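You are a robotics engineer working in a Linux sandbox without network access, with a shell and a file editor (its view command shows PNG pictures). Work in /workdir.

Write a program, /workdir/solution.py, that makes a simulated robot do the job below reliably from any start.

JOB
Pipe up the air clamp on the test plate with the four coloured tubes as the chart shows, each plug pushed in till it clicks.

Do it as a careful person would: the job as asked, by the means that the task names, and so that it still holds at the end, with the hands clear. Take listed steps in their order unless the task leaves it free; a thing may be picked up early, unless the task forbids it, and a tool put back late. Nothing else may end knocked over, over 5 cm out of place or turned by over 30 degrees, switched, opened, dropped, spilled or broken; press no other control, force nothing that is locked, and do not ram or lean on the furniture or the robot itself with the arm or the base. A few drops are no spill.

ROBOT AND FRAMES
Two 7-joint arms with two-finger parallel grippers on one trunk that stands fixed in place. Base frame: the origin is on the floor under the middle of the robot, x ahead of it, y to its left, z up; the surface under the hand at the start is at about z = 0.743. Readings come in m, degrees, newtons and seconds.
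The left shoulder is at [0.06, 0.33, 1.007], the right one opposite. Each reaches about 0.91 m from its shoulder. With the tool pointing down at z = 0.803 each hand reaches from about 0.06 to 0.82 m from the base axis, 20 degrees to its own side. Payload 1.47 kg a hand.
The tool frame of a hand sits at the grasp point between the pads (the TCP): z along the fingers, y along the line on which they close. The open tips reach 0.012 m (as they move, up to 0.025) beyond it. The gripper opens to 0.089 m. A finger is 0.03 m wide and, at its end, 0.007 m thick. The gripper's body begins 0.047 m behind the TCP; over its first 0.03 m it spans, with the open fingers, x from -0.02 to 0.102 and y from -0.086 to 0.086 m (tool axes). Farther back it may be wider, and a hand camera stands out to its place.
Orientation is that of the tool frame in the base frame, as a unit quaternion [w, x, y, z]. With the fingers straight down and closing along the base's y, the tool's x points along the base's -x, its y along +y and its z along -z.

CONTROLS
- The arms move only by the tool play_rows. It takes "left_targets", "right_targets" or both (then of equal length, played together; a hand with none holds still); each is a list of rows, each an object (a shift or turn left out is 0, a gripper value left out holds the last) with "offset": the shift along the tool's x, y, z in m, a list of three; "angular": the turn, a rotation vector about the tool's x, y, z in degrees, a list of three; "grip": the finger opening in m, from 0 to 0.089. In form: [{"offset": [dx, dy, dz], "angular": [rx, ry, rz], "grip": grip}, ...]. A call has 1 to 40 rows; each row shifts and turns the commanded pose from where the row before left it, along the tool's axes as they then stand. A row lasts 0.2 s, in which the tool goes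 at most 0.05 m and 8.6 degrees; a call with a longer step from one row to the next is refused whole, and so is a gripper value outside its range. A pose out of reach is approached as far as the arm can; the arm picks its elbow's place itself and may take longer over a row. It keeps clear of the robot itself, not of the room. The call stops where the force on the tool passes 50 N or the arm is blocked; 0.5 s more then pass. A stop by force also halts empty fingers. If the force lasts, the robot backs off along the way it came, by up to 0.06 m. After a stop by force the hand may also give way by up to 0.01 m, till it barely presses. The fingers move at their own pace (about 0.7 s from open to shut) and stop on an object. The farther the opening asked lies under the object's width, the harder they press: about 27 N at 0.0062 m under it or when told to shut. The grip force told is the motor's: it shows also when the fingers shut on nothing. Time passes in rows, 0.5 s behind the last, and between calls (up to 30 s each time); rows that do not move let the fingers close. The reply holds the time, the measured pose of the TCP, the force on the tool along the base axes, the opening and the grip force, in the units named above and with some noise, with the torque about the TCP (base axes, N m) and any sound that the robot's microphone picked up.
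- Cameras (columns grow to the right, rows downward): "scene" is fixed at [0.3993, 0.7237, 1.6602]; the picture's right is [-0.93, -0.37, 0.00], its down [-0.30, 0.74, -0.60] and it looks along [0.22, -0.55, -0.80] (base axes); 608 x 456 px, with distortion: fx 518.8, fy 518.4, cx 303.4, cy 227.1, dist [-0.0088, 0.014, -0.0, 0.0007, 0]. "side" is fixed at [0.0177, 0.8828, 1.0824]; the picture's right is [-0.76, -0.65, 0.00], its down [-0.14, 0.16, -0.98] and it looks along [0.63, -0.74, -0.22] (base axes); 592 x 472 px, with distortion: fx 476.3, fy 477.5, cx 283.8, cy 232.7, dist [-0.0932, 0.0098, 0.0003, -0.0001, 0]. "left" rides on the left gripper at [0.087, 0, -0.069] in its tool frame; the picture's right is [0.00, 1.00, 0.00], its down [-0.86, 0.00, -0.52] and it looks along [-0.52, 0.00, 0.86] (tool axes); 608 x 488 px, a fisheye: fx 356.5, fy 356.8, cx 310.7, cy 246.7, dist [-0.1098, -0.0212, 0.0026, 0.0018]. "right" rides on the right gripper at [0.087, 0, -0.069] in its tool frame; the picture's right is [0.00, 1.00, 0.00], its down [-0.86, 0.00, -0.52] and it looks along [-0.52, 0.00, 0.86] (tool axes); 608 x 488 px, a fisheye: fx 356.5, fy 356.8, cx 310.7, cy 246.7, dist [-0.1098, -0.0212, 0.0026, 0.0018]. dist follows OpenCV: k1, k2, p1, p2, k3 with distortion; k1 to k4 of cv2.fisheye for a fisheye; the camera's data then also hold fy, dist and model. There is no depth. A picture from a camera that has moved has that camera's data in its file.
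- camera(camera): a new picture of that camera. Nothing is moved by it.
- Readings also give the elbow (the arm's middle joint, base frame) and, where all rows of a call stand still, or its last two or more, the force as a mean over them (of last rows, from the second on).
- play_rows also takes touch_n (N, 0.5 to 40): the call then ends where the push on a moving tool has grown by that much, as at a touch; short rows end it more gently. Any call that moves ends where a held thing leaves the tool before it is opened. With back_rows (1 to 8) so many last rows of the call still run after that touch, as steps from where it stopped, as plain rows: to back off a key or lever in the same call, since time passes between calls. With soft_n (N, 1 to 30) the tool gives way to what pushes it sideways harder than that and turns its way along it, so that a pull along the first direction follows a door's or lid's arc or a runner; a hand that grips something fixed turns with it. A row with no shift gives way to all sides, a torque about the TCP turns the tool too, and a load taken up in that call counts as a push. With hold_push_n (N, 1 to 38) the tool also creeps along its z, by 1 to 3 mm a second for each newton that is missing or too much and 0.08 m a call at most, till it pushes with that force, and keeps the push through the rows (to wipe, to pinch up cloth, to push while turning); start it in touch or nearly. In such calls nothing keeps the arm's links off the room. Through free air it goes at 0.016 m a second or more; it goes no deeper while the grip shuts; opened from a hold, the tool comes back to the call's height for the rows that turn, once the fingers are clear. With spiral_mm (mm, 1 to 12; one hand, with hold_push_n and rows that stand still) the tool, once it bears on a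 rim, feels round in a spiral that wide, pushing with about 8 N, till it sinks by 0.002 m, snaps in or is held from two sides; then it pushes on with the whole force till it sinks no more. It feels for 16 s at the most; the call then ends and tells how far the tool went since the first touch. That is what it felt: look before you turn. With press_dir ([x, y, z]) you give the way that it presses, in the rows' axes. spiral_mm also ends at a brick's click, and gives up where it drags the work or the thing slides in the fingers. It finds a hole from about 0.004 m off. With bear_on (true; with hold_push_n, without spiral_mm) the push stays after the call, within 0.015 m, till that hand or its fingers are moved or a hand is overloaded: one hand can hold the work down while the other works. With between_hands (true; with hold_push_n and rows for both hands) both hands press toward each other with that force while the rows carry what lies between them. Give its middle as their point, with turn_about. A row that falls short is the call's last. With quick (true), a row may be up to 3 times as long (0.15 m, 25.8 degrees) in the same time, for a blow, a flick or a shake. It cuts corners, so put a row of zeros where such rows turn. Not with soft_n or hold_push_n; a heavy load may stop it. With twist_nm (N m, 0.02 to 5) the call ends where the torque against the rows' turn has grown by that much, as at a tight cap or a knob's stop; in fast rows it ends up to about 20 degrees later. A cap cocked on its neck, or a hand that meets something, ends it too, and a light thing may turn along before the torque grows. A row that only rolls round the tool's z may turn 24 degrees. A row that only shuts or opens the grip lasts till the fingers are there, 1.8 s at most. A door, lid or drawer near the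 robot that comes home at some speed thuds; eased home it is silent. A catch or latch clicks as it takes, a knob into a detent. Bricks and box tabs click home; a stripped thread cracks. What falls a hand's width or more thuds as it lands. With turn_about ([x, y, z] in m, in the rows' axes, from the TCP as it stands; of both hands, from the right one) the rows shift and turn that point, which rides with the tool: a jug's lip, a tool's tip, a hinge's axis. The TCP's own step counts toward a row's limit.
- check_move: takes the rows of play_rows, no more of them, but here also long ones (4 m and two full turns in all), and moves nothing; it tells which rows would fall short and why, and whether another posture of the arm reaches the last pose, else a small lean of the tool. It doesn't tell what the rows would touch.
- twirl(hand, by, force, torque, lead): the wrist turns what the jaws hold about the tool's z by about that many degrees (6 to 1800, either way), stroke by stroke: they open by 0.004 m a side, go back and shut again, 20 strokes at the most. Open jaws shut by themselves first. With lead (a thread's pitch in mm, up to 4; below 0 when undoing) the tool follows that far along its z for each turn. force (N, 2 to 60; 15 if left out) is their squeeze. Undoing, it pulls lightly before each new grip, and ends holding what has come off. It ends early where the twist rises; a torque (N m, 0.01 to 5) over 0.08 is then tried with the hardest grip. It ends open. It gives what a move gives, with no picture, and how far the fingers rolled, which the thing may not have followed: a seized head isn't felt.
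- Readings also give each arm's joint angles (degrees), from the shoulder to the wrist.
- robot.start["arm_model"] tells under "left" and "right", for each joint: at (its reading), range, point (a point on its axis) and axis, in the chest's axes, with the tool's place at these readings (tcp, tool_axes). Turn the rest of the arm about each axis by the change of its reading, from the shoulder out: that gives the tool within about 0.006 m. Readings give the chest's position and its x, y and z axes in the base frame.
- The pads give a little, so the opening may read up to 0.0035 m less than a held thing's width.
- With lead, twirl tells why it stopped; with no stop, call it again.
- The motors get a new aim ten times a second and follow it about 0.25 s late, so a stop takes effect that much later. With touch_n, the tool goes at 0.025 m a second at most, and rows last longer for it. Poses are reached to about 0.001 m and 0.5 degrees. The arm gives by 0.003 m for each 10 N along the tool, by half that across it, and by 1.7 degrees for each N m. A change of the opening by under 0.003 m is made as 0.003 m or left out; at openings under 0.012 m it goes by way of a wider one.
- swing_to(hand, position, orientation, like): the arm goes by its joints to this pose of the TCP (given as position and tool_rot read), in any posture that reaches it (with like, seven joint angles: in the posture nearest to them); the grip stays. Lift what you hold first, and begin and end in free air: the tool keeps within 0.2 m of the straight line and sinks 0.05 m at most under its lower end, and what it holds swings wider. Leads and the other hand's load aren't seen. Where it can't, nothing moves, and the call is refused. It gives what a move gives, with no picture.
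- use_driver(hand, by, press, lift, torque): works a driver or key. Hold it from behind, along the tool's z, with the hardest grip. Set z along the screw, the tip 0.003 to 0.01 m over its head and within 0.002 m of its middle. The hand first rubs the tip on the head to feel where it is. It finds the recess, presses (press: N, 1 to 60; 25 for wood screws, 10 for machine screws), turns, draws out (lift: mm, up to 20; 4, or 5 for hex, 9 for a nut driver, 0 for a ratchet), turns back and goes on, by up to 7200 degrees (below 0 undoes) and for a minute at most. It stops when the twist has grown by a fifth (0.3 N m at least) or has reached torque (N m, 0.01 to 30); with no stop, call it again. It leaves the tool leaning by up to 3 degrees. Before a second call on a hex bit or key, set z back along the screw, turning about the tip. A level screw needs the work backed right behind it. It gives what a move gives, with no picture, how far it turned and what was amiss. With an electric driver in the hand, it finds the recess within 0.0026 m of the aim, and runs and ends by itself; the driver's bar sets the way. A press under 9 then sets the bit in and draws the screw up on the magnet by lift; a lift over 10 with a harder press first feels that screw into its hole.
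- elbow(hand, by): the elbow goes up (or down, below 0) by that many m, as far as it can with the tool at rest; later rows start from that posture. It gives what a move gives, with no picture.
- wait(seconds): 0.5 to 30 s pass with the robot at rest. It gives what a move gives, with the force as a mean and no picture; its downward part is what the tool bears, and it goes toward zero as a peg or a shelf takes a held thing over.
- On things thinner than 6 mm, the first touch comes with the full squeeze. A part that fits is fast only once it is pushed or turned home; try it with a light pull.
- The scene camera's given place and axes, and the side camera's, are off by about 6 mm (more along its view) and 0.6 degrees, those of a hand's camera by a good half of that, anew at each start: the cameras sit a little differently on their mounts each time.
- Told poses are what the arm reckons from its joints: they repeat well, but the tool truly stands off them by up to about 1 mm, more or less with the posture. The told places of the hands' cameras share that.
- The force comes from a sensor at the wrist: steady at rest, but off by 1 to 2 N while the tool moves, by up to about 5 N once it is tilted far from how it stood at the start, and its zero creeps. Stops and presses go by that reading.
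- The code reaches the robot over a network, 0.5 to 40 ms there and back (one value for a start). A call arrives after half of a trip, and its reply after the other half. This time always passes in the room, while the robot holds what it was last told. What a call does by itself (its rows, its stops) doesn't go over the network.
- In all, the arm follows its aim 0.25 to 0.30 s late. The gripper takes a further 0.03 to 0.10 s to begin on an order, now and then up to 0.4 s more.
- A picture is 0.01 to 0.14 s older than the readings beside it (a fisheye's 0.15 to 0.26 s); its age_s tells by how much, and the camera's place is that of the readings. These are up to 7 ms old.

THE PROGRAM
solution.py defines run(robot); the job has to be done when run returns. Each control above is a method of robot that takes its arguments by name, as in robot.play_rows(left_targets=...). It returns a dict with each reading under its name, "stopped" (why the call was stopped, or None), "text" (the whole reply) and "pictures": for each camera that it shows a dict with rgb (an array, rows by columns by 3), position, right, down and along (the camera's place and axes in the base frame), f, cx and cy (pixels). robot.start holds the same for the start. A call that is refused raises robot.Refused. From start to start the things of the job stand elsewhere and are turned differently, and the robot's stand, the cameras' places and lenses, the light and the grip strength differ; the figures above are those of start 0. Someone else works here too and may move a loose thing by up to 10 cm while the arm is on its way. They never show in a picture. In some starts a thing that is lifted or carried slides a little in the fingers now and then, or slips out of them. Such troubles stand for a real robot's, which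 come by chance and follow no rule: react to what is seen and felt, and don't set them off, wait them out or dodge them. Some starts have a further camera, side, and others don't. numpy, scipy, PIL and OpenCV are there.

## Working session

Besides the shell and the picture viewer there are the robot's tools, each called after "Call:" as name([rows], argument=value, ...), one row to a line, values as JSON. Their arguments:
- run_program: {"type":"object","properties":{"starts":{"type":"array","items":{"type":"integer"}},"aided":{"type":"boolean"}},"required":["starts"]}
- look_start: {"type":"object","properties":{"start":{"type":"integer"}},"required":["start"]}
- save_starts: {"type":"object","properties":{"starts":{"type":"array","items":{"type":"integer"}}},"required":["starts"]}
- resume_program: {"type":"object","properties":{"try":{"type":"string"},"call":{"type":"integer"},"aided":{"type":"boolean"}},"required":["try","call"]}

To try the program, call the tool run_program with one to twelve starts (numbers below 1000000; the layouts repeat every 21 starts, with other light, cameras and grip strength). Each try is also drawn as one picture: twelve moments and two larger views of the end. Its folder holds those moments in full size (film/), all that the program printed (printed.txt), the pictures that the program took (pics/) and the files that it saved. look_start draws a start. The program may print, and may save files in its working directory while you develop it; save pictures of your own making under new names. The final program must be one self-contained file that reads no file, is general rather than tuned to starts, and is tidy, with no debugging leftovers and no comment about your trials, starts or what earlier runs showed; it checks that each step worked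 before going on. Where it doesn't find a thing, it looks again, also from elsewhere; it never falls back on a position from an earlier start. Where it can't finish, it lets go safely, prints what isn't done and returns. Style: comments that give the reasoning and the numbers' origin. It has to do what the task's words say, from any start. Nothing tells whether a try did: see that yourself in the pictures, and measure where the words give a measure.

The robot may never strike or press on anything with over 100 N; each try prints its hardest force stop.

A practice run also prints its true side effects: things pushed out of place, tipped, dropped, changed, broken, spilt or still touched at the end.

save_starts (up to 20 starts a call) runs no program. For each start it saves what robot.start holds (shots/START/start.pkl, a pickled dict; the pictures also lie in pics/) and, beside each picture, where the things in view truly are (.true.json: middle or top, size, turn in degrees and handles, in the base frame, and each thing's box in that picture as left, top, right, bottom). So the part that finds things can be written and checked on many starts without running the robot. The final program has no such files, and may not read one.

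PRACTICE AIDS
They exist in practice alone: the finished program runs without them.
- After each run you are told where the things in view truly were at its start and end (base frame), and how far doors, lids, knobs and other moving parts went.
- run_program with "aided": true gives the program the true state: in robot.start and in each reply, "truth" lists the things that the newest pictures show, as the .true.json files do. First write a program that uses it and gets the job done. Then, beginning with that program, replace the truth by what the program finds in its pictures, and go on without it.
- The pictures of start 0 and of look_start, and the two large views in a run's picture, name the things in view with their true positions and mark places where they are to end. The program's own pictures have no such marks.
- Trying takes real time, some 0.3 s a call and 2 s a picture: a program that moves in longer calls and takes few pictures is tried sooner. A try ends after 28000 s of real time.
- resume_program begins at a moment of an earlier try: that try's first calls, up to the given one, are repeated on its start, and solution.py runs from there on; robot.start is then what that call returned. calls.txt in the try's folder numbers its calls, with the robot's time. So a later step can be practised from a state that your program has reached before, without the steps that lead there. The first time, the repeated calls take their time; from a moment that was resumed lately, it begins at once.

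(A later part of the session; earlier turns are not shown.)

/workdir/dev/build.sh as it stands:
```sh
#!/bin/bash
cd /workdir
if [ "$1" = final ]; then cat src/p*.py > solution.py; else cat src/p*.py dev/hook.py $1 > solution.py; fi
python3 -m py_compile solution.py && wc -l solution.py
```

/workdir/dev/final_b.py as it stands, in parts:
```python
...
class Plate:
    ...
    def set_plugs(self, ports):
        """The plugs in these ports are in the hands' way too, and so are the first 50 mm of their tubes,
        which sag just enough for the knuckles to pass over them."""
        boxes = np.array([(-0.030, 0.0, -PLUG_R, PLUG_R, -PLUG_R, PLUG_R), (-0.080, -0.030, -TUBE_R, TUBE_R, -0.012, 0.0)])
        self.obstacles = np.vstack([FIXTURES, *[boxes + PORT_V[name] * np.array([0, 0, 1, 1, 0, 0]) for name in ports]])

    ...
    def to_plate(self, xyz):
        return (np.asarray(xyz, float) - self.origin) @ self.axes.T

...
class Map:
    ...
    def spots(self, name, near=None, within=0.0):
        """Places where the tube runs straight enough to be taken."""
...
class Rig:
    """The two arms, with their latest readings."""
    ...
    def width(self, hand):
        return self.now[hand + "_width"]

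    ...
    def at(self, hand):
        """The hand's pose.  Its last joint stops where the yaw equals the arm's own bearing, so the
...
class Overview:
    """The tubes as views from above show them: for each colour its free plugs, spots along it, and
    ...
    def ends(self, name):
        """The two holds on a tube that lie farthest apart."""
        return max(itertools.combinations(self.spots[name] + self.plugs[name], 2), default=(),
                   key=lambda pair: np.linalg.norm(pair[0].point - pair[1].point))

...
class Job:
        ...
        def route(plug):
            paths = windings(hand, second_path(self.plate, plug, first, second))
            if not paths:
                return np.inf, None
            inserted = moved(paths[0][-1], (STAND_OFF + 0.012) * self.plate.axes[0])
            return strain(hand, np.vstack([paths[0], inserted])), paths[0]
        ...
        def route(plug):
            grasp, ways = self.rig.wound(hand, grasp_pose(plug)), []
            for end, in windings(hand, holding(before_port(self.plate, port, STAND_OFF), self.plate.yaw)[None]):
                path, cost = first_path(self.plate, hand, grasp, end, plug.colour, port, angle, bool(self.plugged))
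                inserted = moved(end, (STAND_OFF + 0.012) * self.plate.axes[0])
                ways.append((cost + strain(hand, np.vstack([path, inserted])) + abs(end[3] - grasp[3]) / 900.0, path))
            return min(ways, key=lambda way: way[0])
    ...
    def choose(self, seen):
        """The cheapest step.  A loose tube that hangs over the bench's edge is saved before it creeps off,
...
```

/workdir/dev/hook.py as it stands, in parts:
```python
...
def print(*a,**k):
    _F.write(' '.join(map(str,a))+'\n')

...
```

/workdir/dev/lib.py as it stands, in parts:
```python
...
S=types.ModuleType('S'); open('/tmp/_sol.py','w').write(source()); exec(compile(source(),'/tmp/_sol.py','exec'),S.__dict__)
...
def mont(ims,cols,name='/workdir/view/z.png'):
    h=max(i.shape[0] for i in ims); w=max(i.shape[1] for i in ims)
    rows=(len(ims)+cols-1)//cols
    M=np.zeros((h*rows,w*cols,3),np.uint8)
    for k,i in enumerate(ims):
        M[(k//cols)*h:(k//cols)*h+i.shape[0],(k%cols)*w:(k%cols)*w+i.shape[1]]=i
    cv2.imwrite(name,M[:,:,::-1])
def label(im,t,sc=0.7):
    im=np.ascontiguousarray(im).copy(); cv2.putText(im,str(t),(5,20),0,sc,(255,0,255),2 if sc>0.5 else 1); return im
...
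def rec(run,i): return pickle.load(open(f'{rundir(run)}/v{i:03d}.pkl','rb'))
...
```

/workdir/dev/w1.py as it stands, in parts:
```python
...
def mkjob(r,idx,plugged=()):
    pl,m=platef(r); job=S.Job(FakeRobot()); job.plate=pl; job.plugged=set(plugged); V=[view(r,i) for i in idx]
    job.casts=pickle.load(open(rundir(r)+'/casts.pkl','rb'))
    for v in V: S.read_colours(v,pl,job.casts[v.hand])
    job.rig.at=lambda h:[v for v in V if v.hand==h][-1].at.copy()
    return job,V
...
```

Call:
run_program(starts=[300,301,302,303,304,305,306,307,308,309,310,311])

```text
start 300: the program ran to its end; ended at 922 s after 508 calls; force stops 0; side effects: none; picture: runs/032_start300/film.png
truly, at the start (base frame, m): yellow air tube middle [0.55, -0.126, 0.75]; yellow plug middle [0.573, 0.028, 0.752], turned -9.0 degrees; yellow plug middle [0.496, -0.273, 0.752], turned 161.0 degrees; blue air tube middle [0.573, 0.257, 0.752]; blue plug middle [0.621, 0.412, 0.753], turned -158.0 degrees; blue plug middle [0.512, 0.106, 0.752], turned -17.0 degrees; red air tube middle [0.631, -0.145, 0.75]; red plug middle [0.61, 0.087, 0.752], turned 2.0 degrees; red plug middle [0.636, -0.377, 0.752], turned 172.0 degrees; green air tube middle [0.591, 0.312, 0.75]; green plug middle [0.56, 0.466, 0.752], turned 7.0 degrees; green plug middle [0.599, 0.156, 0.752], turned -174.0 degrees
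truly, at the end (base frame, m): yellow air tube middle [0.57, 0.325, 0.781]; yellow plug middle [0.652, 0.275, 0.79], turned 96.0 degrees; yellow plug middle [0.651, 0.39, 0.79], turned 107.0 degrees; blue air tube middle [0.568, 0.161, 0.782]; blue plug middle [0.652, 0.225, 0.79], turned -98.0 degrees; blue plug middle [0.652, 0.1, 0.79], turned 97.0 degrees; red air tube middle [0.56, -0.11, 0.773]; red plug middle [0.652, -0.269, 0.79], turned -80.0 degrees; red plug middle [0.652, 0.05, 0.79], turned 91.0 degrees; green air tube middle [0.57, -0.06, 0.783]; green plug middle [0.652, 0.0, 0.79], turned -82.0 degrees; green plug middle [0.652, -0.112, 0.79], turned 88.0 degrees
the chart shows yellow from M to G, blue from OUT to P, red from A to NOSE, green from B to REAR
left hand: blue plug at [0.512 0.107 0.752] to P
  that failed: a move was stopped: stopped in row 3 (left hand): the held thing left the tool; the commanded pose is now the measured one
left hand: blue plug at [0.548 0.092 0.752] to P
left hand: blue plug at [0.33  0.148 0.746] to OUT
  that failed: the fingers came down on something beside the blue plug at [0.329 0.15  0.74 ]
right hand: blue tube at [0.403 0.136 0.742] to a better place
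left hand: blue plug at [0.376 0.255 0.746] to OUT
left hand: green plug at [0.559 0.461 0.752] to B
right hand: green plug at [ 0.34  -0.017  0.746] to REAR
left hand: yellow tube at [ 0.56  -0.138  0.748] to a better place
left hand: red tube at [ 0.626 -0.059  0.748] to a better place
right hand: red plug at [0.552 0.089 0.752] to NOSE
left hand: red plug at [0.396 0.052 0.746] to A
left hand: yellow plug at [ 0.477 -0.017  0.752] to M
left hand: yellow plug at [0.343 0.418 0.746] to G
  that failed: the plug left the fingers or the hand was blocked during the push
left hand: yellow tube at [0.515 0.318 0.748] to a better place
  that failed: the fingers came down on something beside the yellow tube at [0.514 0.333 0.748]
left hand: yellow tube at [0.525 0.305 0.748] to a better place
left hand: yellow plug at [0.542 0.26  0.752] to G
done: all eight plugs clicked in

start 301: the program ran to its end; ended at 520 s after 321 calls; force stops 0; side effects: none; picture: runs/032_start301/film.png
truly, at the start (base frame, m): yellow air tube middle [0.527, -0.246, 0.75]; yellow plug middle [0.533, -0.089, 0.752], turned -5.0 degrees; yellow plug middle [0.498, -0.4, 0.752], turned 173.0 degrees; blue air tube middle [0.591, 0.155, 0.75]; blue plug middle [0.634, 0.311, 0.752], turned -19.0 degrees; blue plug middle [0.526, 0.006, 0.753], turned 151.0 degrees; red air tube middle [0.611, -0.124, 0.75]; red plug middle [0.625, 0.107, 0.752], turned -5.0 degrees; red plug middle [0.573, -0.353, 0.752], turned 169.0 degrees; green air tube middle [0.546, 0.195, 0.751]; green plug middle [0.505, 0.347, 0.752], turned -168.0 degrees; green plug middle [0.565, 0.039, 0.753], turned -16.0 degrees
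truly, at the end (base frame, m): yellow air tube middle [0.574, 0.239, 0.774]; yellow plug middle [0.652, 0.175, 0.79], turned 92.0 degrees; yellow plug middle [0.652, 0.29, 0.79], turned 90.0 degrees; blue air tube middle [0.571, 0.066, 0.774]; blue plug middle [0.652, 0.125, 0.79], turned 83.0 degrees; blue plug middle [0.652, 0.0, 0.79], turned 112.0 degrees; red air tube middle [0.562, -0.21, 0.775]; red plug middle [0.652, -0.05, 0.79], turned -81.0 degrees; red plug middle [0.652, -0.369, 0.79], turned 132.0 degrees; green air tube middle [0.574, -0.161, 0.774]; green plug middle [0.652, -0.1, 0.79], turned 85.0 degrees; green plug middle [0.652, -0.211, 0.79], turned 89.0 degrees
the chart shows yellow from M to G, blue from OUT to P, red from A to NOSE, green from B to REAR
right hand: red plug at [ 0.572 -0.353  0.753] to NOSE
left hand: red plug at [ 0.41  -0.022  0.747] to A
left hand: green plug at [0.506 0.345 0.753] to B
right hand: green plug at [ 0.371 -0.     0.747] to REAR
right hand: blue plug at [0.528 0.01  0.753] to P
left hand: blue plug at [0.334 0.041 0.747] to OUT
right hand: yellow tube at [ 0.516 -0.319  0.749] to a better place
left hand: yellow plug at [0.488 0.056 0.753] to G
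left hand: yellow plug at [0.374 0.072 0.747] to M
done: all eight plugs clicked in

start 302: the program ran to its end; ended at 544 s after 336 calls; force stops 0; side effects: none; picture: runs/032_start302/film.png
truly, at the start (base frame, m): yellow air tube middle [0.557, -0.188, 0.753]; yellow plug middle [0.49, -0.044, 0.752], turned 18.0 degrees; yellow plug middle [0.616, -0.334, 0.752], turned -150.0 degrees; blue air tube middle [0.536, 0.297, 0.75]; blue plug middle [0.515, 0.458, 0.752], turned 4.0 degrees; blue plug middle [0.534, 0.135, 0.752], turned -178.0 degrees; red air tube middle [0.556, -0.159, 0.75]; red plug middle [0.577, 0.072, 0.752], turned -2.0 degrees; red plug middle [0.511, -0.386, 0.752], turned 172.0 degrees; green air tube middle [0.629, 0.288, 0.75]; green plug middle [0.624, 0.445, 0.752], turned -2.0 degrees; green plug middle [0.612, 0.132, 0.752], turned 177.0 degrees
truly, at the end (base frame, m): yellow air tube middle [0.569, 0.332, 0.786]; yellow plug middle [0.652, 0.275, 0.79], turned -89.0 degrees; yellow plug middle [0.652, 0.39, 0.79], turned -89.0 degrees; blue air tube middle [0.568, 0.162, 0.783]; blue plug middle [0.652, 0.1, 0.79], turned -10.0 degrees; blue plug middle [0.652, 0.225, 0.79], turned 83.0 degrees; red air tube middle [0.563, -0.109, 0.773]; red plug middle [0.652, 0.05, 0.79], turned -85.0 degrees; red plug middle [0.652, -0.269, 0.79], turned -110.0 degrees; green air tube middle [0.578, -0.049, 0.776]; green plug middle [0.652, 0.0, 0.79], turned -162.0 degrees; green plug middle [0.652, -0.111, 0.79], turned -99.0 degrees; piping chart middle [0.92, -0.04, 0.873], turned -87.0 degrees
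the chart shows yellow from M to G, blue from OUT to P, red from A to NOSE, green from B to REAR
left hand: blue plug at [0.515 0.457 0.753] to P
left hand: blue plug at [0.332 0.133 0.747] to OUT
left hand: yellow plug at [ 0.491 -0.046  0.753] to G
left hand: yellow plug at [0.342 0.246 0.747] to M
right hand: red plug at [ 0.511 -0.385  0.753] to NOSE
left hand: red plug at [0.372 0.062 0.747] to A
left hand: green tube at [0.614 0.172 0.749] to a better place
right hand: green plug at [ 0.493 -0.153  0.753] to REAR
right hand: green tube at [0.46  0.034 0.749] to a better place
left hand: green plug at [ 0.369 -0.004  0.747] to B
done: all eight plugs clicked in

start 303: the program ran to its end; ended at 652 s after 375 calls; force stops 0; side effects: none; picture: runs/032_start303/film.png
truly, at the start (base frame, m): yellow air tube middle [0.67, -0.353, 0.75]; yellow plug middle [0.661, -0.196, 0.752], turned 0.0 degrees; yellow plug middle [0.655, -0.51, 0.752], turned 178.0 degrees; blue air tube middle [0.599, -0.044, 0.75]; blue plug middle [0.595, 0.118, 0.752], turned -2.0 degrees; blue plug middle [0.579, -0.205, 0.752], turned 176.0 degrees; red air tube middle [0.651, -0.349, 0.75]; red plug middle [0.639, -0.117, 0.752], turned 2.0 degrees; red plug middle [0.64, -0.581, 0.752], turned 176.0 degrees; green air tube middle [0.611, 0.154, 0.75]; green plug middle [0.574, 0.307, 0.752], turned 10.0 degrees; green plug middle [0.625, -0.003, 0.752], turned -172.0 degrees
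truly, at the end (base frame, m): yellow air tube middle [0.62, 0.131, 0.781]; yellow plug middle [0.702, 0.075, 0.79], turned -87.0 degrees; yellow plug middle [0.702, 0.19, 0.79], turned 102.0 degrees; blue air tube middle [0.619, -0.041, 0.779]; blue plug middle [0.702, 0.025, 0.79], turned -39.0 degrees; blue plug middle [0.702, -0.1, 0.79], turned 94.0 degrees; red air tube middle [0.613, -0.31, 0.776]; red plug middle [0.702, -0.15, 0.79], turned -89.0 degrees; red plug middle [0.702, -0.469, 0.79], turned -100.0 degrees; green air tube middle [0.619, -0.255, 0.782]; green plug middle [0.702, -0.311, 0.79], turned 60.0 degrees; green plug middle [0.702, -0.2, 0.79], turned -93.0 degrees
the chart shows yellow from M to G, blue from OUT to P, red from A to NOSE, green from B to REAR
left hand: blue plug at [0.594 0.116 0.752] to OUT
right hand: blue plug at [ 0.384 -0.028  0.746] to P
right hand: yellow tube at [ 0.657 -0.466  0.749] to a better place
right hand: yellow tube at [ 0.621 -0.377  0.749] to a better place
left hand: green tube at [0.619 0.177 0.749] to a better place
left hand: yellow plug at [0.544 0.254 0.752] to G
left hand: yellow plug at [0.391 0.08  0.746] to M
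right hand: green plug at [ 0.522 -0.036  0.752] to B
  that failed: another tube is too near the green plug at [ 0.524 -0.035  0.752]
right hand: green plug at [ 0.499 -0.346  0.752] to B
  that failed: the green plug at [ 0.499 -0.347  0.746] cannot be taken as it lies
right hand: green tube at [ 0.527 -0.186  0.749] to a better place
right hand: green plug at [ 0.613 -0.545  0.752] to B
right hand: green plug at [ 0.392 -0.17   0.746] to REAR
right hand: red plug at [ 0.52  -0.131  0.752] to NOSE
right hand: red plug at [ 0.455 -0.12   0.746] to A
done: all eight plugs clicked in

start 304: the program ran to its end; ended at 651 s after 375 calls; force stops 0; side effects: none; picture: runs/032_start304/film.png
truly, at the start (base frame, m): yellow air tube middle [0.466, -0.292, 0.75]; yellow plug middle [0.477, -0.136, 0.752], turned -7.0 degrees; yellow plug middle [0.433, -0.446, 0.752], turned 171.0 degrees; blue air tube middle [0.429, 0.226, 0.752]; blue plug middle [0.272, 0.191, 0.734], turned -91.0 degrees; blue plug middle [0.584, 0.277, 0.753], turned 111.0 degrees; red air tube middle [0.511, -0.092, 0.75]; red plug middle [0.492, 0.14, 0.752], turned 3.0 degrees; red plug middle [0.515, -0.324, 0.752], turned -178.0 degrees; green air tube middle [0.587, 0.104, 0.75]; green plug middle [0.546, 0.255, 0.752], turned 13.0 degrees; green plug middle [0.599, -0.052, 0.752], turned -174.0 degrees
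truly, at the end (base frame, m): yellow air tube middle [0.519, 0.232, 0.784]; yellow plug middle [0.602, 0.175, 0.79], turned -85.0 degrees; yellow plug middle [0.602, 0.29, 0.79], turned -45.0 degrees; blue air tube middle [0.518, 0.063, 0.783]; blue plug middle [0.602, 0.125, 0.79], turned 94.0 degrees; blue plug middle [0.602, 0.0, 0.79], turned 89.0 degrees; red air tube middle [0.513, -0.21, 0.776]; red plug middle [0.602, -0.05, 0.79], turned -90.0 degrees; red plug middle [0.602, -0.369, 0.79], turned 131.0 degrees; green air tube middle [0.523, -0.16, 0.775]; green plug middle [0.602, -0.1, 0.79], turned -24.0 degrees; green plug middle [0.602, -0.212, 0.79], turned -69.0 degrees; piping chart middle [0.846, -0.097, 0.873], turned -91.0 degrees
the chart shows yellow from M to G, blue from OUT to P, red from A to NOSE, green from B to REAR
left hand: blue plug at [0.276 0.189 0.746] to OUT
  that failed: the fingers came down on something beside the blue plug at [0.272 0.191 0.734]
right hand: blue plug at [0.276 0.188 0.746] to OUT
  that failed: the fingers came down on something beside the blue plug at [0.273 0.191 0.734]
left hand: blue tube at [0.436 0.22  0.749] to a better place
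left hand: green tube at [0.557 0.214 0.749] to a better place
  that failed: the green tube at [0.557 0.214 0.749] is gone or out of reach
left hand: green tube at [0.602 0.057 0.749] to a better place
left hand: green plug at [0.527 0.26  0.752] to B
right hand: green plug at [ 0.293 -0.133  0.746] to REAR
right hand: blue plug at [ 0.443 -0.074  0.752] to OUT
right hand: blue plug at [0.282 0.077 0.746] to P
left hand: yellow plug at [ 0.437 -0.122  0.752] to G
left hand: yellow plug at [0.292 0.132 0.746] to M
right hand: red plug at [ 0.516 -0.33   0.752] to NOSE
left hand: red plug at [ 0.366 -0.017  0.746] to A
done: all eight plugs clicked in

start 305: the program ran to its end; ended at 491 s after 300 calls; force stops 0; side effects: none; picture: runs/032_start305/film.png
truly, at the start (base frame, m): yellow air tube middle [0.473, -0.287, 0.75]; yellow plug middle [0.457, -0.131, 0.752], turned 3.0 degrees; yellow plug middle [0.467, -0.444, 0.752], turned -179.0 degrees; blue air tube middle [0.567, 0.214, 0.75]; blue plug middle [0.557, 0.376, 0.752], turned 0.0 degrees; blue plug middle [0.553, 0.053, 0.752], turned 178.0 degrees; red air tube middle [0.513, -0.238, 0.75]; red plug middle [0.496, -0.006, 0.752], turned 3.0 degrees; red plug middle [0.505, -0.469, 0.752], turned 176.0 degrees; green air tube middle [0.491, 0.131, 0.75]; green plug middle [0.502, 0.288, 0.752], turned -8.0 degrees; green plug middle [0.457, -0.022, 0.752], turned 171.0 degrees
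truly, at the end (base frame, m): yellow air tube middle [0.519, 0.231, 0.784]; yellow plug middle [0.602, 0.175, 0.79], turned 88.0 degrees; yellow plug middle [0.602, 0.29, 0.79], turned 78.0 degrees; blue air tube middle [0.519, 0.06, 0.778]; blue plug middle [0.602, 0.125, 0.79], turned 8.0 degrees; blue plug middle [0.602, 0.0, 0.79], turned 41.0 degrees; red air tube middle [0.512, -0.21, 0.779]; red plug middle [0.602, -0.05, 0.79], turned -90.0 degrees; red plug middle [0.602, -0.369, 0.79], turned -101.0 degrees; green air tube middle [0.521, -0.155, 0.778]; green plug middle [0.602, -0.1, 0.79], turned -90.0 degrees; green plug middle [0.602, -0.211, 0.79], turned -98.0 degrees
the chart shows yellow from M to G, blue from OUT to P, red from A to NOSE, green from B to REAR
right hand: green plug at [ 0.457 -0.022  0.752] to REAR
left hand: green plug at [ 0.316 -0.094  0.746] to B
left hand: blue plug at [0.558 0.374 0.752] to OUT
right hand: blue plug at [0.284 0.085 0.746] to P
left hand: yellow plug at [ 0.438 -0.137  0.752] to G
left hand: yellow plug at [0.295 0.133 0.746] to M
right hand: red plug at [ 0.505 -0.468  0.752] to NOSE
left hand: red plug at [ 0.333 -0.033  0.746] to A
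done: all eight plugs clicked in

start 306: the program ran to its end; ended at 670 s after 376 calls; force stops 0; side effects: none; picture: runs/032_start306/film.png
truly, at the start (base frame, m): yellow air tube middle [0.534, -0.298, 0.75]; yellow plug middle [0.523, -0.142, 0.752], turned 1.0 degrees; yellow plug middle [0.522, -0.455, 0.752], turned 179.0 degrees; blue air tube middle [0.623, 0.06, 0.75]; blue plug middle [0.627, 0.222, 0.752], turned -5.0 degrees; blue plug middle [0.596, -0.1, 0.752], turned 173.0 degrees; red air tube middle [0.578, -0.154, 0.75]; red plug middle [0.587, 0.079, 0.752], turned -7.0 degrees; red plug middle [0.581, -0.386, 0.752], turned -171.0 degrees; green air tube middle [0.543, 0.102, 0.75]; green plug middle [0.572, 0.257, 0.752], turned -14.0 degrees; green plug middle [0.493, -0.047, 0.752], turned 165.0 degrees
truly, at the end (base frame, m): yellow air tube middle [0.574, 0.238, 0.774]; yellow plug middle [0.652, 0.29, 0.79], turned 94.0 degrees; yellow plug middle [0.652, 0.175, 0.79], turned -93.0 degrees; blue air tube middle [0.569, 0.059, 0.779]; blue plug middle [0.652, 0.125, 0.79], turned -82.0 degrees; blue plug middle [0.652, 0.0, 0.79], turned 86.0 degrees; red air tube middle [0.563, -0.21, 0.775]; red plug middle [0.652, -0.05, 0.79], turned -75.0 degrees; red plug middle [0.652, -0.369, 0.79], turned -154.0 degrees; green air tube middle [0.569, -0.155, 0.782]; green plug middle [0.652, -0.211, 0.79], turned 86.0 degrees; green plug middle [0.652, -0.1, 0.79], turned 155.0 degrees
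the chart shows yellow from M to G, blue from OUT to P, red from A to NOSE, green from B to REAR
right hand: green plug at [ 0.493 -0.046  0.753] to B
right hand: green plug at [ 0.343 -0.099  0.747] to REAR
right hand: red plug at [ 0.581 -0.386  0.753] to NOSE
left hand: red plug at [ 0.382 -0.035  0.747] to A
left hand: blue tube at [0.632 0.045 0.749] to a better place
left hand: blue plug at [0.568 0.218 0.753] to OUT
right hand: blue plug at [0.334 0.097 0.747] to P
right hand: yellow tube at [ 0.529 -0.387  0.749] to a better place
left hand: yellow plug at [ 0.499 -0.248  0.753] to G
  that failed: the yellow plug at [ 0.499 -0.248  0.753] is gone or out of reach
left hand: yellow plug at [0.404 0.039 0.747] to G
  that failed: the plug left the fingers or the hand was blocked during the push
left hand: yellow plug at [0.331 0.121 0.747] to G
left hand: yellow plug at [0.358 0.119 0.747] to M
done: all eight plugs clicked in

start 307: the program ran to its end; ended at 554 s after 319 calls; force stops 0; side effects: none; picture: runs/032_start307/film.png
truly, at the start (base frame, m): yellow air tube middle [0.557, -0.22, 0.75]; yellow plug middle [0.497, -0.075, 0.752], turned 19.0 degrees; yellow plug middle [0.595, -0.373, 0.752], turned -163.0 degrees; blue air tube middle [0.526, 0.164, 0.75]; blue plug middle [0.519, 0.326, 0.752], turned -1.0 degrees; blue plug middle [0.51, 0.003, 0.752], turned 177.0 degrees; red air tube middle [0.627, -0.227, 0.75]; red plug middle [0.588, 0.002, 0.752], turned 9.0 degrees; red plug middle [0.643, -0.458, 0.752], turned -178.0 degrees; green air tube middle [0.611, 0.227, 0.75]; green plug middle [0.574, 0.379, 0.752], turned 10.0 degrees; green plug middle [0.626, 0.07, 0.752], turned -171.0 degrees
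truly, at the end (base frame, m): yellow air tube middle [0.569, 0.231, 0.783]; yellow plug middle [0.652, 0.175, 0.79], turned -31.0 degrees; yellow plug middle [0.652, 0.29, 0.79], turned 83.0 degrees; blue air tube middle [0.571, 0.057, 0.775]; blue plug middle [0.652, 0.125, 0.789], turned -78.0 degrees; blue plug middle [0.652, 0.0, 0.79], turned -93.0 degrees; red air tube middle [0.56, -0.21, 0.773]; red plug middle [0.652, -0.369, 0.79], turned -41.0 degrees; red plug middle [0.652, -0.05, 0.79], turned 94.0 degrees; green air tube middle [0.574, -0.162, 0.773]; green plug middle [0.652, -0.1, 0.79], turned -83.0 degrees; green plug middle [0.652, -0.211, 0.79], turned 89.0 degrees
the chart shows yellow from M to G, blue from OUT to P, red from A to NOSE, green from B to REAR
left hand: yellow plug at [ 0.496 -0.075  0.753] to G
left hand: yellow plug at [0.344 0.128 0.747] to M
right hand: red tube at [ 0.624 -0.168  0.749] to a better place
right hand: red plug at [0.569 0.001 0.752] to NOSE
left hand: red plug at [ 0.397 -0.04   0.746] to A
left hand: green plug at [0.575 0.377 0.752] to B
right hand: green plug at [0.373 0.003 0.746] to REAR
left hand: blue plug at [0.519 0.324 0.752] to OUT
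right hand: blue plug at [0.334 0.085 0.747] to P
done: all eight plugs clicked in

start 308: the program ran to its end; ended at 1291 s after 804 calls; force stops 0; side effects: none; picture: runs/032_start308/film.png
truly, at the start (base frame, m): yellow air tube middle [0.631, -0.166, 0.753]; yellow plug middle [0.656, -0.01, 0.752], turned -15.0 degrees; yellow plug middle [0.588, -0.318, 0.753], turned 169.0 degrees; blue air tube middle [0.577, 0.219, 0.75]; blue plug middle [0.577, 0.381, 0.752], turned -3.0 degrees; blue plug middle [0.554, 0.058, 0.752], turned 175.0 degrees; red air tube middle [0.651, -0.179, 0.75]; red plug middle [0.59, 0.044, 0.752], turned 20.0 degrees; red plug middle [0.674, -0.409, 0.752], turned 86.0 degrees; green air tube middle [0.676, 0.29, 0.75]; green plug middle [0.709, 0.443, 0.752], turned -15.0 degrees; green plug middle [0.622, 0.142, 0.752], turned 163.0 degrees; piping chart middle [0.95, -0.003, 0.873], turned -94.0 degrees
truly, at the end (base frame, m): yellow air tube middle [0.617, 0.284, 0.787]; yellow plug middle [0.701, 0.226, 0.79], turned -95.0 degrees; yellow plug middle [0.701, 0.34, 0.79], turned -86.0 degrees; blue air tube middle [0.618, 0.112, 0.781]; blue plug middle [0.702, 0.05, 0.79], turned -7.0 degrees; blue plug middle [0.702, 0.175, 0.79], turned 98.0 degrees; red air tube middle [0.611, -0.16, 0.769]; red plug middle [0.702, -0.318, 0.79], turned -67.0 degrees; red plug middle [0.702, 0.0, 0.79], turned 95.0 degrees; green air tube middle [0.62, -0.101, 0.779]; green plug middle [0.702, -0.161, 0.79], turned -85.0 degrees; green plug middle [0.702, -0.05, 0.79], turned 103.0 degrees
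d: yellow plug at [0.394 0.183 0.747] to M
right hand: red plug at [0.59  0.044 0.753] to NOSE
left hand: red plug at [ 0.376 -0.038  0.747] to A
  that failed: the fingers came down on something beside the red plug at [ 0.372 -0.034  0.733]
right hand: red tube at [ 0.434 -0.116  0.743] to a better place
left hand: red plug at [0.459 0.013 0.747] to A
left hand: green tube at [0.642 0.277 0.749] to a better place
left hand: blue plug at [0.579 0.377 0.753] to P
left hand: blue plug at [0.383 0.087 0.747] to OUT
left hand: green tube at [0.615 0.282 0.749] to a better place
  that failed: the green tube caught on something or slipped
left hand: green tube at [0.621 0.138 0.749] to a better place
  that failed: the green tube at [0.621 0.138 0.749] is gone or out of reach
left hand: green tube at [0.602 0.285 0.749] to a better place
  that failed: the green tube caught on something or slipped
right hand: green plug at [0.511 0.166 0.753] to B
left hand: green tube at [ 0.503 -0.163  0.749] to a better place
left hand: green tube at [ 0.504 -0.152  0.749] to a better place
left hand: green tube at [ 0.506 -0.148  0.749] to a better place
left hand: green tube at [ 0.501 -0.151  0.749] to a better place
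left hand: green tube at [ 0.507 -0.129  0.749] to a better place
left hand: green tube at [ 0.506 -0.135  0.749] to a better place
left hand: green tube at [ 0.504 -0.148  0.749] to a better place
left hand: green tube at [ 0.503 -0.151  0.749] to a better place
left hand: green tube at [ 0.507 -0.134  0.749] to a better place
left hand: green tube at [ 0.504 -0.151  0.749] to a better place
left hand: green tube at [ 0.506 -0.128  0.749] to a better place
right hand: green tube at [ 0.501 -0.158  0.749] to a better place
left hand: green tube at [ 0.501 -0.142  0.749] to a better place
left hand: green tube at [ 0.504 -0.148  0.749] to a better place
left hand: green tube at [ 0.506 -0.148  0.749] to a better place
left hand: green tube at [ 0.504 -0.149  0.749] to a better place
left hand: green tube at [ 0.506 -0.135  0.749] to a better place
left hand: green tube at [ 0.501 -0.149  0.749] to a better place
left hand: green tube at [ 0.504 -0.138  0.749] to a better place
left hand: green tube at [ 0.507 -0.099  0.749] to a better place
left hand: green tube at [ 0.504 -0.152  0.749] to a better place
left hand: green tube at [ 0.512 -0.119  0.749] to a better place
right hand: green plug at [ 0.454 -0.164  0.747] to REAR
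done: all eight plugs clicked in

start 309: the program ran to its end; ended at 556 s after 322 calls; force stops 0; side effects: none; picture: runs/032_start309/film.png
truly, at the start (base frame, m): yellow air tube middle [0.519, -0.38, 0.75]; yellow plug middle [0.488, -0.226, 0.752], turned 8.0 degrees; yellow plug middle [0.527, -0.537, 0.752], turned -174.0 degrees; blue air tube middle [0.544, -0.009, 0.75]; blue plug middle [0.525, 0.152, 0.752], turned 3.0 degrees; blue plug middle [0.539, -0.171, 0.752], turned -179.0 degrees; red air tube middle [0.642, -0.389, 0.75]; red plug middle [0.634, -0.156, 0.752], turned -3.0 degrees; red plug middle [0.649, -0.622, 0.752], turned -178.0 degrees; green air tube middle [0.593, 0.128, 0.75]; green plug middle [0.594, 0.285, 0.752], turned -4.0 degrees; green plug middle [0.57, -0.027, 0.752], turned 175.0 degrees
truly, at the end (base frame, m): yellow air tube middle [0.571, 0.133, 0.779]; yellow plug middle [0.652, 0.19, 0.79], turned 95.0 degrees; yellow plug middle [0.652, 0.075, 0.79], turned 17.0 degrees; blue air tube middle [0.567, -0.039, 0.784]; blue plug middle [0.652, 0.025, 0.79], turned -94.0 degrees; blue plug middle [0.652, -0.1, 0.79], turned -98.0 degrees; red air tube middle [0.563, -0.31, 0.774]; red plug middle [0.652, -0.15, 0.79], turned -13.0 degrees; red plug middle [0.652, -0.469, 0.79], turned 98.0 degrees; green air tube middle [0.568, -0.254, 0.784]; green plug middle [0.652, -0.311, 0.79], turned -66.0 degrees; green plug middle [0.652, -0.2, 0.79], turned -90.0 degrees; piping chart middle [0.916, -0.069, 0.873], turned -92.0 degrees
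the chart shows yellow from M to G, blue from OUT to P, red from A to NOSE, green from B to REAR
right hand: blue plug at [ 0.539 -0.17   0.752] to P
left hand: blue plug at [0.369 0.044 0.746] to OUT
right hand: green plug at [ 0.57  -0.026  0.752] to B
  that failed: another tube is too near the green plug at [ 0.57  -0.028  0.752]
right hand: yellow plug at [ 0.527 -0.536  0.752] to G
left hand: yellow plug at [0.343 0.113 0.746] to M
left hand: green tube at [0.605 0.131 0.749] to a better place
right hand: red plug at [ 0.65  -0.622  0.752] to NOSE
right hand: red plug at [ 0.42  -0.11   0.746] to A
right hand: green plug at [ 0.413 -0.213  0.746] to B
right hand: green plug at [ 0.352 -0.212  0.746] to REAR
done: all eight plugs clicked in

start 310: the program ran to its end; ended at 559 s after 337 calls; force stops 0; side effects: none; picture: runs/032_start310/film.png
truly, at the start (base frame, m): yellow air tube middle [0.517, -0.146, 0.75]; yellow plug middle [0.43, -0.015, 0.746], turned 28.0 degrees; yellow plug middle [0.587, -0.287, 0.753], turned -113.0 degrees; blue air tube middle [0.601, 0.123, 0.75]; blue plug middle [0.537, 0.272, 0.752], turned 20.0 degrees; blue plug middle [0.643, -0.034, 0.752], turned -161.0 degrees; red air tube middle [0.55, -0.201, 0.75]; red plug middle [0.515, 0.027, 0.752], turned 17.0 degrees; red plug middle [0.54, -0.432, 0.752], turned 21.0 degrees; green air tube middle [0.693, 0.212, 0.75]; green plug middle [0.66, 0.365, 0.752], turned 10.0 degrees; green plug middle [0.7, 0.055, 0.752], turned -175.0 degrees
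truly, at the end (base frame, m): yellow air tube middle [0.622, 0.287, 0.777]; yellow plug middle [0.702, 0.225, 0.79], turned 94.0 degrees; yellow plug middle [0.702, 0.34, 0.79], turned 85.0 degrees; blue air tube middle [0.617, 0.111, 0.783]; blue plug middle [0.702, 0.05, 0.79], turned -80.0 degrees; blue plug middle [0.702, 0.175, 0.79], turned 87.0 degrees; red air tube middle [0.614, -0.161, 0.772]; red plug middle [0.702, 0.0, 0.79], turned -88.0 degrees; red plug middle [0.702, -0.319, 0.79], turned -116.0 degrees; green air tube middle [0.62, -0.107, 0.779]; green plug middle [0.702, -0.161, 0.79], turned 93.0 degrees; green plug middle [0.702, -0.05, 0.79], turned 89.0 degrees; piping chart middle [0.962, 0.05, 0.873], turned -92.0 degrees
the chart shows yellow from M to G, blue from OUT to P, red from A to NOSE, green from B to REAR
left hand: blue plug at [0.536 0.271 0.752] to P
left hand: blue plug at [0.381 0.078 0.746] to OUT
left hand: green tube at [0.695 0.104 0.749] to a better place
left hand: green tube at [0.638 0.266 0.749] to a better place
right hand: red plug at [ 0.541 -0.43   0.752] to NOSE
left hand: red plug at [0.465 0.037 0.746] to A
left hand: green tube at [0.594 0.209 0.749] to a better place
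right hand: green plug at [ 0.513 -0.096  0.752] to B
right hand: green plug at [ 0.393 -0.089  0.746] to REAR
left hand: yellow plug at [ 0.432 -0.047  0.746] to G
left hand: yellow plug at [0.394 0.218 0.746] to M
done: all eight plugs clicked in

start 311: the program ran to its end; ended at 696 s after 388 calls; force stops 0; side effects: cp green tube a on the floor; cp green tube b on the floor; picture: runs/032_start311/film.png
truly, at the start (base frame, m): yellow air tube middle [0.628, -0.204, 0.752]; yellow plug middle [0.653, -0.049, 0.759], turned -165.0 degrees; yellow plug middle [0.626, -0.361, 0.752], turned -6.0 degrees; blue air tube middle [0.618, 0.148, 0.75]; blue plug middle [0.645, 0.308, 0.752], turned -13.0 degrees; blue plug middle [0.575, -0.009, 0.752], turned 168.0 degrees; red air tube middle [0.683, -0.202, 0.75]; red plug middle [0.639, 0.025, 0.753], turned 21.0 degrees; red plug middle [0.698, -0.434, 0.752], turned -175.0 degrees; green air tube middle [0.657, 0.288, 0.756]; green plug middle [0.539, 0.391, 0.752], turned 51.0 degrees; green plug middle [0.792, 0.207, 0.752], turned -123.0 degrees
truly, at the end (base frame, m): yellow air tube middle [0.623, 0.239, 0.779]; yellow plug middle [0.701, 0.174, 0.79], turned 93.0 degrees; yellow plug middle [0.702, 0.291, 0.79], turned 90.0 degrees; blue air tube middle [0.62, 0.057, 0.776]; blue plug middle [0.702, 0.125, 0.79], turned 69.0 degrees; blue plug middle [0.702, 0.0, 0.79], turned 98.0 degrees; red air tube middle [0.613, -0.21, 0.773]; red plug middle [0.702, -0.05, 0.789], turned 69.0 degrees; red plug middle [0.702, -0.369, 0.79], turned -96.0 degrees; green air tube middle [0.3, 0.157, 0.005]; green plug middle [0.434, 0.084, 0.007], turned 43.0 degrees; piping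 chart middle [0.93, 0.043, 0.873], turned -93.0 degrees
the chart shows yellow from M to G, blue from OUT to P, red from A to NOSE, green from B to REAR
right hand: yellow tube at [ 0.616 -0.206  0.749] to a better place
left hand: yellow plug at [ 0.601 -0.063  0.752] to G
left hand: yellow plug at [0.428 0.066 0.746] to M
right hand: red tube at [ 0.684 -0.155  0.749] to a better place
right hand: red plug at [0.623 0.027 0.752] to A
right hand: red plug at [ 0.453 -0.399  0.746] to NOSE
right hand: blue plug at [ 0.575 -0.009  0.752] to P
  that failed: the blue tube caught on something or slipped
left hand: blue tube at [0.623 0.122 0.749] to a better place
left hand: blue plug at [0.534 0.248 0.752] to OUT
right hand: blue plug at [0.384 0.093 0.746] to P
left hand: green tube at [0.562 0.282 0.749] to a better place
stopped: no tube that is left can be seen and reached
not done: no plug is known to be home in B, REAR
```

```bash
cd /workdir/dev && cat conv.py ov.py w2.py last.py; python3 conv.py 311 308 2>&1 | tail -3; python3 ov.py 311; python3 ov.py 308
```

```text
# turn an unaided run's pics into the dev log format
from lib import *
from scipy.spatial.transform import Rotation
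SEAT=np.array([0.087,0,-0.069]); SA=np.array([[0,-0.856,-0.517],[1,0,0],[0,-0.517,0.856]])
def conv(r):
    d=rundir(r); fs=[f for f in sorted(glob.glob(d+'/pics/*.png'),key=lambda f:int(os.path.basename(f).split('_')[0])) if not os.path.basename(f).startswith('000')]
    calls=[l.split() for l in open(d+'/calls.txt')]; cams=[c for c in calls if c[-1]=='camera']
    assert len(cams)==len(fs),(len(cams),len(fs))
    V=[]
    for k,(f,c) in enumerate(zip(fs,cams)):
        hand=f[:-4].split('_')[-1]; pic={a:(np.array(b) if isinstance(b,list) else b) for a,b in json.load(open(f[:-4]+'.json')).items()}
        pic['rgb']=np.ascontiguousarray(cv2.imread(f)[:,:,::-1])
        T=Rotation.from_matrix(np.array([pic['right'],pic['down'],pic['along']]).T).as_matrix()@Rotation.from_matrix(SA).as_matrix().T
        p=pic['position']-T@SEAT; yaw,pitch,roll=Rotation.from_matrix(T*[-1,1,-1]).as_euler('ZYX',degrees=True)
        near=S.bearing(p-S.shoulder(hand))+180; at=S.pose(p,near+S.wrap(yaw-near),-pitch,roll)
        pickle.dump(dict(hand=hand,pic=pic,at=at,mount=None,tag=c[0],truth=None,t=float(c[1]),width=0.026),open(f'{d}/v{k:03d}.pkl','wb'))
        if k<10: V.append(S.View(hand,pic,at,0.026,S.camera_seat(pic,at),np.zeros(6)))
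    pl=S.find_plate(V[:2]) or S.find_plate(V[:4]); m={h:np.zeros(6) for h in S.HANDS}
    for w in (0.016,0.005): pl,m,n=S.adjust(V,pl,m,w)
    pickle.dump((pl.origin,pl.yaw,m),open(d+'/plate.pkl','wb'))
    pickle.dump({h:S.colour_cast([v for v in V if v.hand==h],pl) for h in S.HANDS},open(d+'/casts.pkl','wb'))
    print(r,pl.origin,pl.yaw,n)
for r in sys.argv[1:]: conv(r)
from lib import *
def overviews(r):
    R=[rec(r,i) for i in range(nrec(r))]; out=[]
    for i in range(10,len(R)-1):
        a,b=R[i],R[i+1]
        if a['hand']=='left' and b['hand']=='right' and abs(a['at'][4]+12)<2 and abs(b['at'][4]+12)<2 and abs(a['at'][2]-1.04)<0.01: out.append((i,a['tag'],b['tag']))
    return out
if __name__=='__main__':
    for r in sys.argv[1:]: print(r,[(i,b) for i,a,b in overviews(r)][:20])
from w1 import *
def show(r,i,plugged):
    job,V=mkjob(r,[i,i+1],plugged); job.plate.set_plugs(job.plugged); seen=S.Overview(V,job.plate,job.plugged)
    print('==',r,i,plugged)
    for c in seen.plugs:
        depths=[-job.plate.to_plate(h.point)[0] for h in seen.spots[c]+seen.plugs[c]] or [0.2]
        print(c,'spots',len(seen.spots[c]),'cov',seen.covered[c],'depth %.2f'%(min(np.median(depths),0.18)/0.08),'traps %.1f'%job.traps(seen).get(c,0))
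        for p in seen.plugs[c]:
            print('  ',job.plate.to_plate(p.point)[:2].round(3),round(p.yaw),'fits',S.fits(job.plate,S.grasp_pose(p)),'inway',round(S.crowding(seen.views,p,job.raised()),1),sorted([(round(float(k),1),s.hand[0],s.port) for k,s in job.plug_steps(seen,p)])[:2])
        print('   shift',sorted([(round(float(k),1),s.hand[0]) for k,s in job.shift_steps(seen,c)])[:2])
    s=job.choose(seen); print('->',s and (s.hand,s.hold,s.port))
    return draw(V,seen)
if __name__=='__main__':
    ims=[]
    for a in sys.argv[1:]:
        r,i,p=a.split(':'); ims+=[im[::-1,::-1] for im in show(r,int(i),p.split(',') if p else [])]
    mont(ims,2 if len(ims)<=6 else 4)
import glob, cv2, numpy as np, sys
rows=[]
for r in sys.argv[1:]:
    d='/workdir/runs/'+r
    ims=[]
    for h in ('left','right'):
        fs = sorted(glob.glob(d+f'/pics/*_{h}.png'))
        ims.append((fs[-3:]))
    fs = sorted(ims[0]+ims[1])[-4:]
    row=[]
    for f in fs[-3:]:
        im=np.ascontiguousarray(cv2.imread(f)[::-1,::-1]); cv2.putText(im, r[-3:]+' '+f.split('/')[-1], (5,20), 0, 0.6, (0,255,255), 2); row.append(im)
    rows.append(np.hstack(row))
cv2.imwrite('/workdir/view/z.png', np.vstack(rows))
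311 [ 0.7107 -0.0507  0.7908] 0.03427255555343982 {'left': 22, 'right': 17}
308 [ 0.7101 -0.0005  0.7901] 0.3295025094238525 {'left': 18, 'right': 19}
311 [(12, '21'), (16, '37'), (21, '70'), (26, '102'), (28, '113'), (33, '148'), (38, '184'), (42, '203'), (46, '222'), (51, '260'), (56, '293'), (60, '311'), (62, '314'), (64, '318'), (66, '322'), (68, '326'), (70, '330'), (72, '333'), (74, '337'), (76, '341')]
308 [(12, '21'), (14, '35'), (18, '51'), (23, '88'), (28, '121'), (33, '153'), (37, '167'), (41, '184'), (46, '214'), (48, '228'), (53, '262'), (58, '296'), (62, '317'), (66, '327'), (70, '348'), (75, '383'), (79, '401'), (83, '419'), (87, '437'), (91, '454')]
```

```bash
cd /workdir/dev && cat w1.py | head -40; python3 - <<'E'
from lib import *
ims=[label(rec(311,i)['pic']['rgb'][::-1,::-1],'%d %s call %s'%(i,rec(311,i)['hand'],rec(311,i)['tag'])) for i in (56,57,58,59,60,61)]
mont(ims,3)
E
awk '$1>=293 && $1<=315' ../runs/032_start311/calls.txt | tr '\n' ';'
```

```text
from lib import *
class FakeRobot:
    def __init__(s): s.start={}
def mkjob(r,idx,plugged=()):
    pl,m=platef(r); job=S.Job(FakeRobot()); job.plate=pl; job.plugged=set(plugged); V=[view(r,i) for i in idx]
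    job.casts=pickle.load(open(rundir(r)+'/casts.pkl','rb'))
    for v in V: S.read_colours(v,pl,job.casts[v.hand])
    job.rig.at=lambda h:[v for v in V if v.hand==h][-1].at.copy()
    return job,V
def draw(V,seen,sc=1.0):
    ims=[]
    for v in V:
        im=cv2.resize(v.rgb,None,fx=sc,fy=sc,interpolation=cv2.INTER_CUBIC)
        for c in seen.plugs:
            for s in seen.spots[c]: cv2.circle(im,tuple((v.project(s.point)*sc).astype(int).tolist()),1,(255,255,255),-1)
            for p in seen.plugs[c]:
                a,b=(v.project(np.array([p.point,p.point+0.04*p.axis]))*sc).astype(int).tolist(); cv2.arrowedLine(im,a,b,(255,0,255),1)
        ims.append(im)
    return ims
if __name__=='__main__':
    r=sys.argv[1]; idx=eval(sys.argv[2]); plugged=sys.argv[3].split(',') if len(sys.argv)>3 else []
    job,V=mkjob(r,idx,plugged); seen=S.Overview(V,job.plate,job.plugged)
    for c in seen.plugs:
        print(c,len(seen.spots[c]),seen.covered[c])
        for p in seen.plugs[c]:
            print('  ',p,job.plate.to_plate(p.point),round(p.yaw),round(p.quality,2),'fits',S.fits(job.plate,S.grasp_pose(p)),'inway',S.in_the_way(seen.nearest(p.point),p,job.raised()),[(round(k,1),s.hand[0],s.port) for k,s in job.plug_steps(seen,p)])
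        print('  tails',[(a,b,job.tails(c,a,b)) for a,b in (S.CHART[c],S.CHART[c][::-1])])
        print('  shift',sorted([(round(k,1),s.hand[0]) for k,s in job.shift_steps(seen,c)])[:3])
    mont(draw(V,seen),2)
293 498.7 s camera;294 506.2 s play_rows;295 506.2 s camera;296 508.8 s play_rows;297 511.4 s play_rows;298 511.4 s camera;299 512.8 s play_rows;300 513.5 s play_rows;301 514.3 s play_rows;302 516.9 s play_rows;303 517.9 s play_rows;304 519.1 s play_rows;305 527.9 s play_rows;306 532.9 s play_rows;307 533.8 s play_rows;308 535.2 s play_rows;309 539.4 s play_rows;310 539.4 s camera;311 539.4 s camera;312 541.1 s play_rows;313 541.1 s camera;314 541.1 s camera;315 549.7 s play_rows;
```

View /workdir/view/z.png

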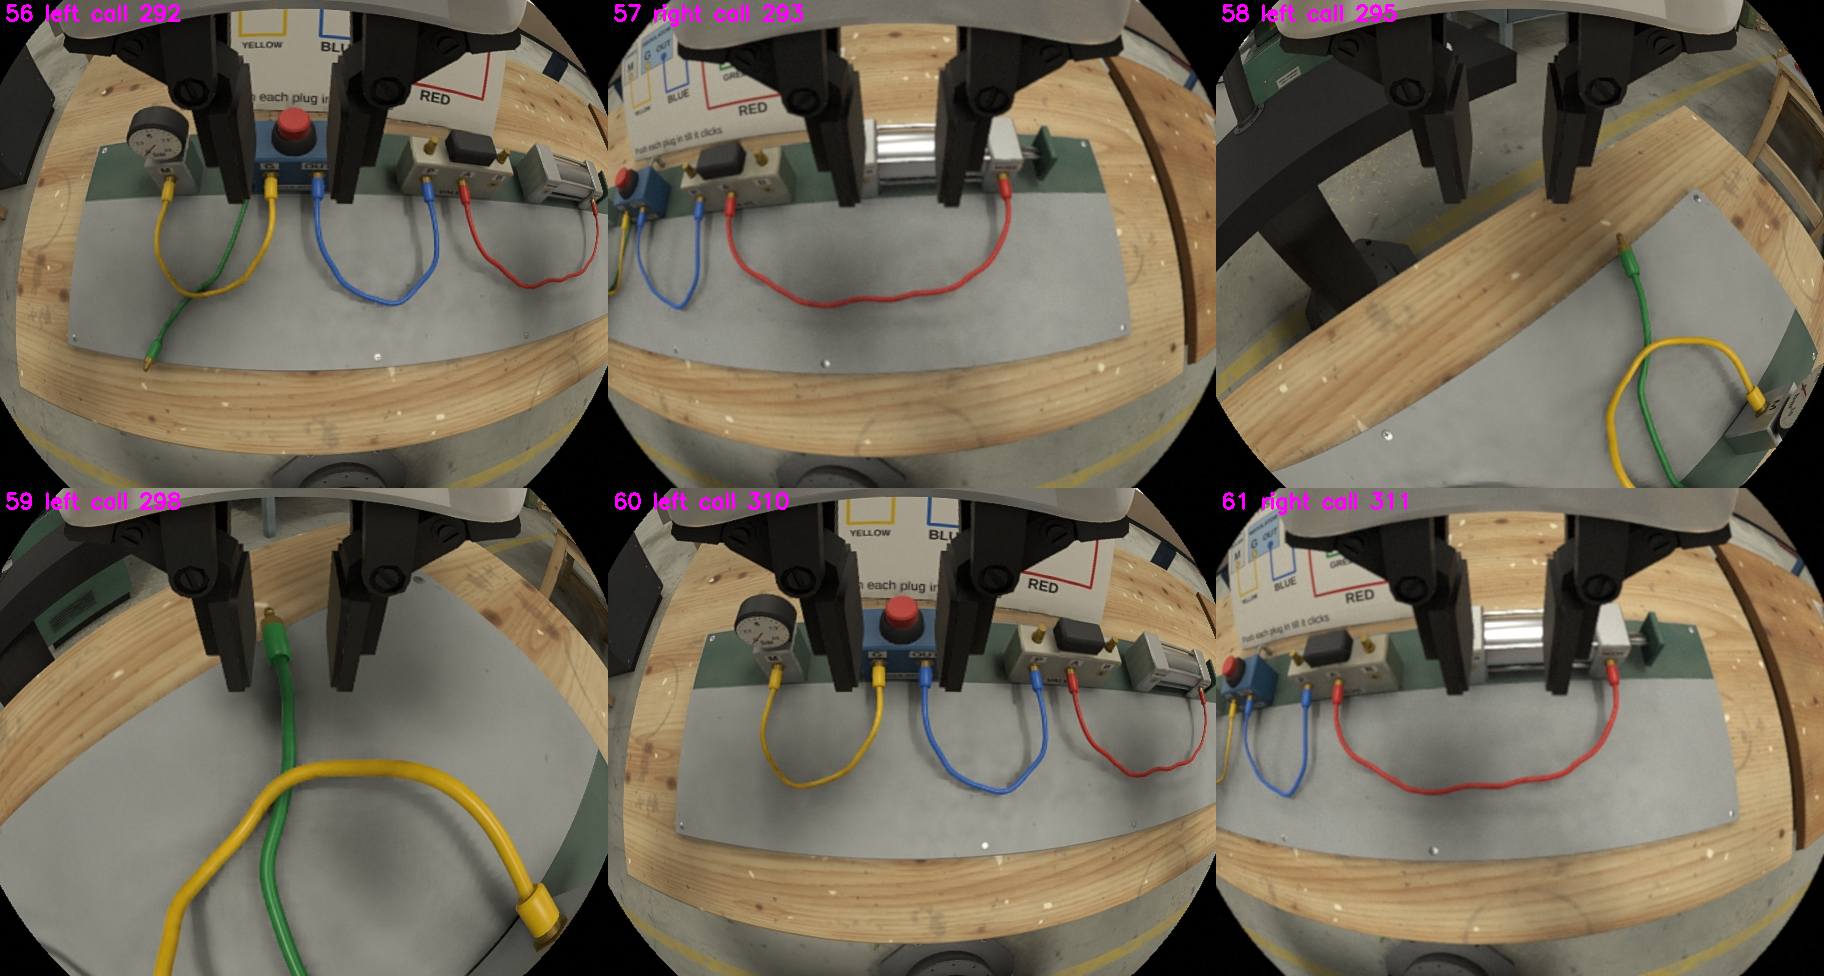

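```bash
cd /workdir/dev && sed -i 's/seen=S.Overview(V,job.plate,job.plugged)/seen=S.Overview(V,job.plate,job.chart,job.plugged)/; s/job.plate=pl;/job.plate=pl; job.chart={"yellow": ("M", "G"), "blue": ("OUT", "P"), "red": ("A", "NOSE"), "green": ("B", "REAR")};/' w1.py w2.py && python3 w2.py 311:56:M,G,OUT,P,A,NOSE && python3 - <<'E'
from w1 import *
job,V=mkjob('311',[56,57],'M,G,OUT,P,A,NOSE'.split(',')); job.plate.set_plugs(job.plugged); seen=S.Overview(V,job.plate,job.chart,job.plugged)
s=job.choose(seen); print(s.hold); print(seen.ends('green')); print(s.route(s.hold)[1])
print(np.array([job.plate.to_plate(x.point)[:2] for x in seen.spots['green']]).T)
E
cat > e18.py <<'E'


def run(robot):
    import builtins
    rig=Rig(robot)
    builtins.print(rig.at('left').round(3),rig.width('left'))
    robot.camera(camera='scene'); robot.camera(camera='left')
    for k in range(3):
        robot.wait(seconds=0.5); robot.camera(camera='scene')
E
cd ..; dev/build.sh dev/e18.py
```

```text
== 311 56 ['M', 'G', 'OUT', 'P', 'A', 'NOSE']
green spots 10 cov True depth 1.70 traps 0.0
   [-0.197  0.359] 155 fits True inway 0.0 []
   shift [(1.3, 'l'), (1.4, 'l')]
-> ('left', green tube at [0.562 0.281 0.75 ], None)
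green tube at [0.562 0.281 0.75 ]
(green tube at [0.668 0.214 0.75 ], green plug at [0.513 0.308 0.753])
[[  0.5622   0.2815   0.7718 142.5343   0.       0.    ]
 [  0.5622   0.2815   0.8118 142.5343   0.       0.    ]
 [  0.5622   0.2815   1.0147 142.5343   0.       0.    ]
 [  0.5257  -0.0008   1.0182  90.0343   0.       0.    ]
 [  0.5256   0.0343   0.8238  90.0343   0.       0.    ]
 [  0.5256   0.0343   0.7838  90.0343   0.       0.    ]]
[[-0.1483 -0.1619 -0.1754 -0.0819 -0.0427 -0.0669 -0.1362 -0.0955 -0.1076 -0.189 ]
 [ 0.3322  0.3413  0.3488  0.2764  0.2644  0.2719  0.3232  0.284   0.293   0.3563]]
1628 solution.py
```

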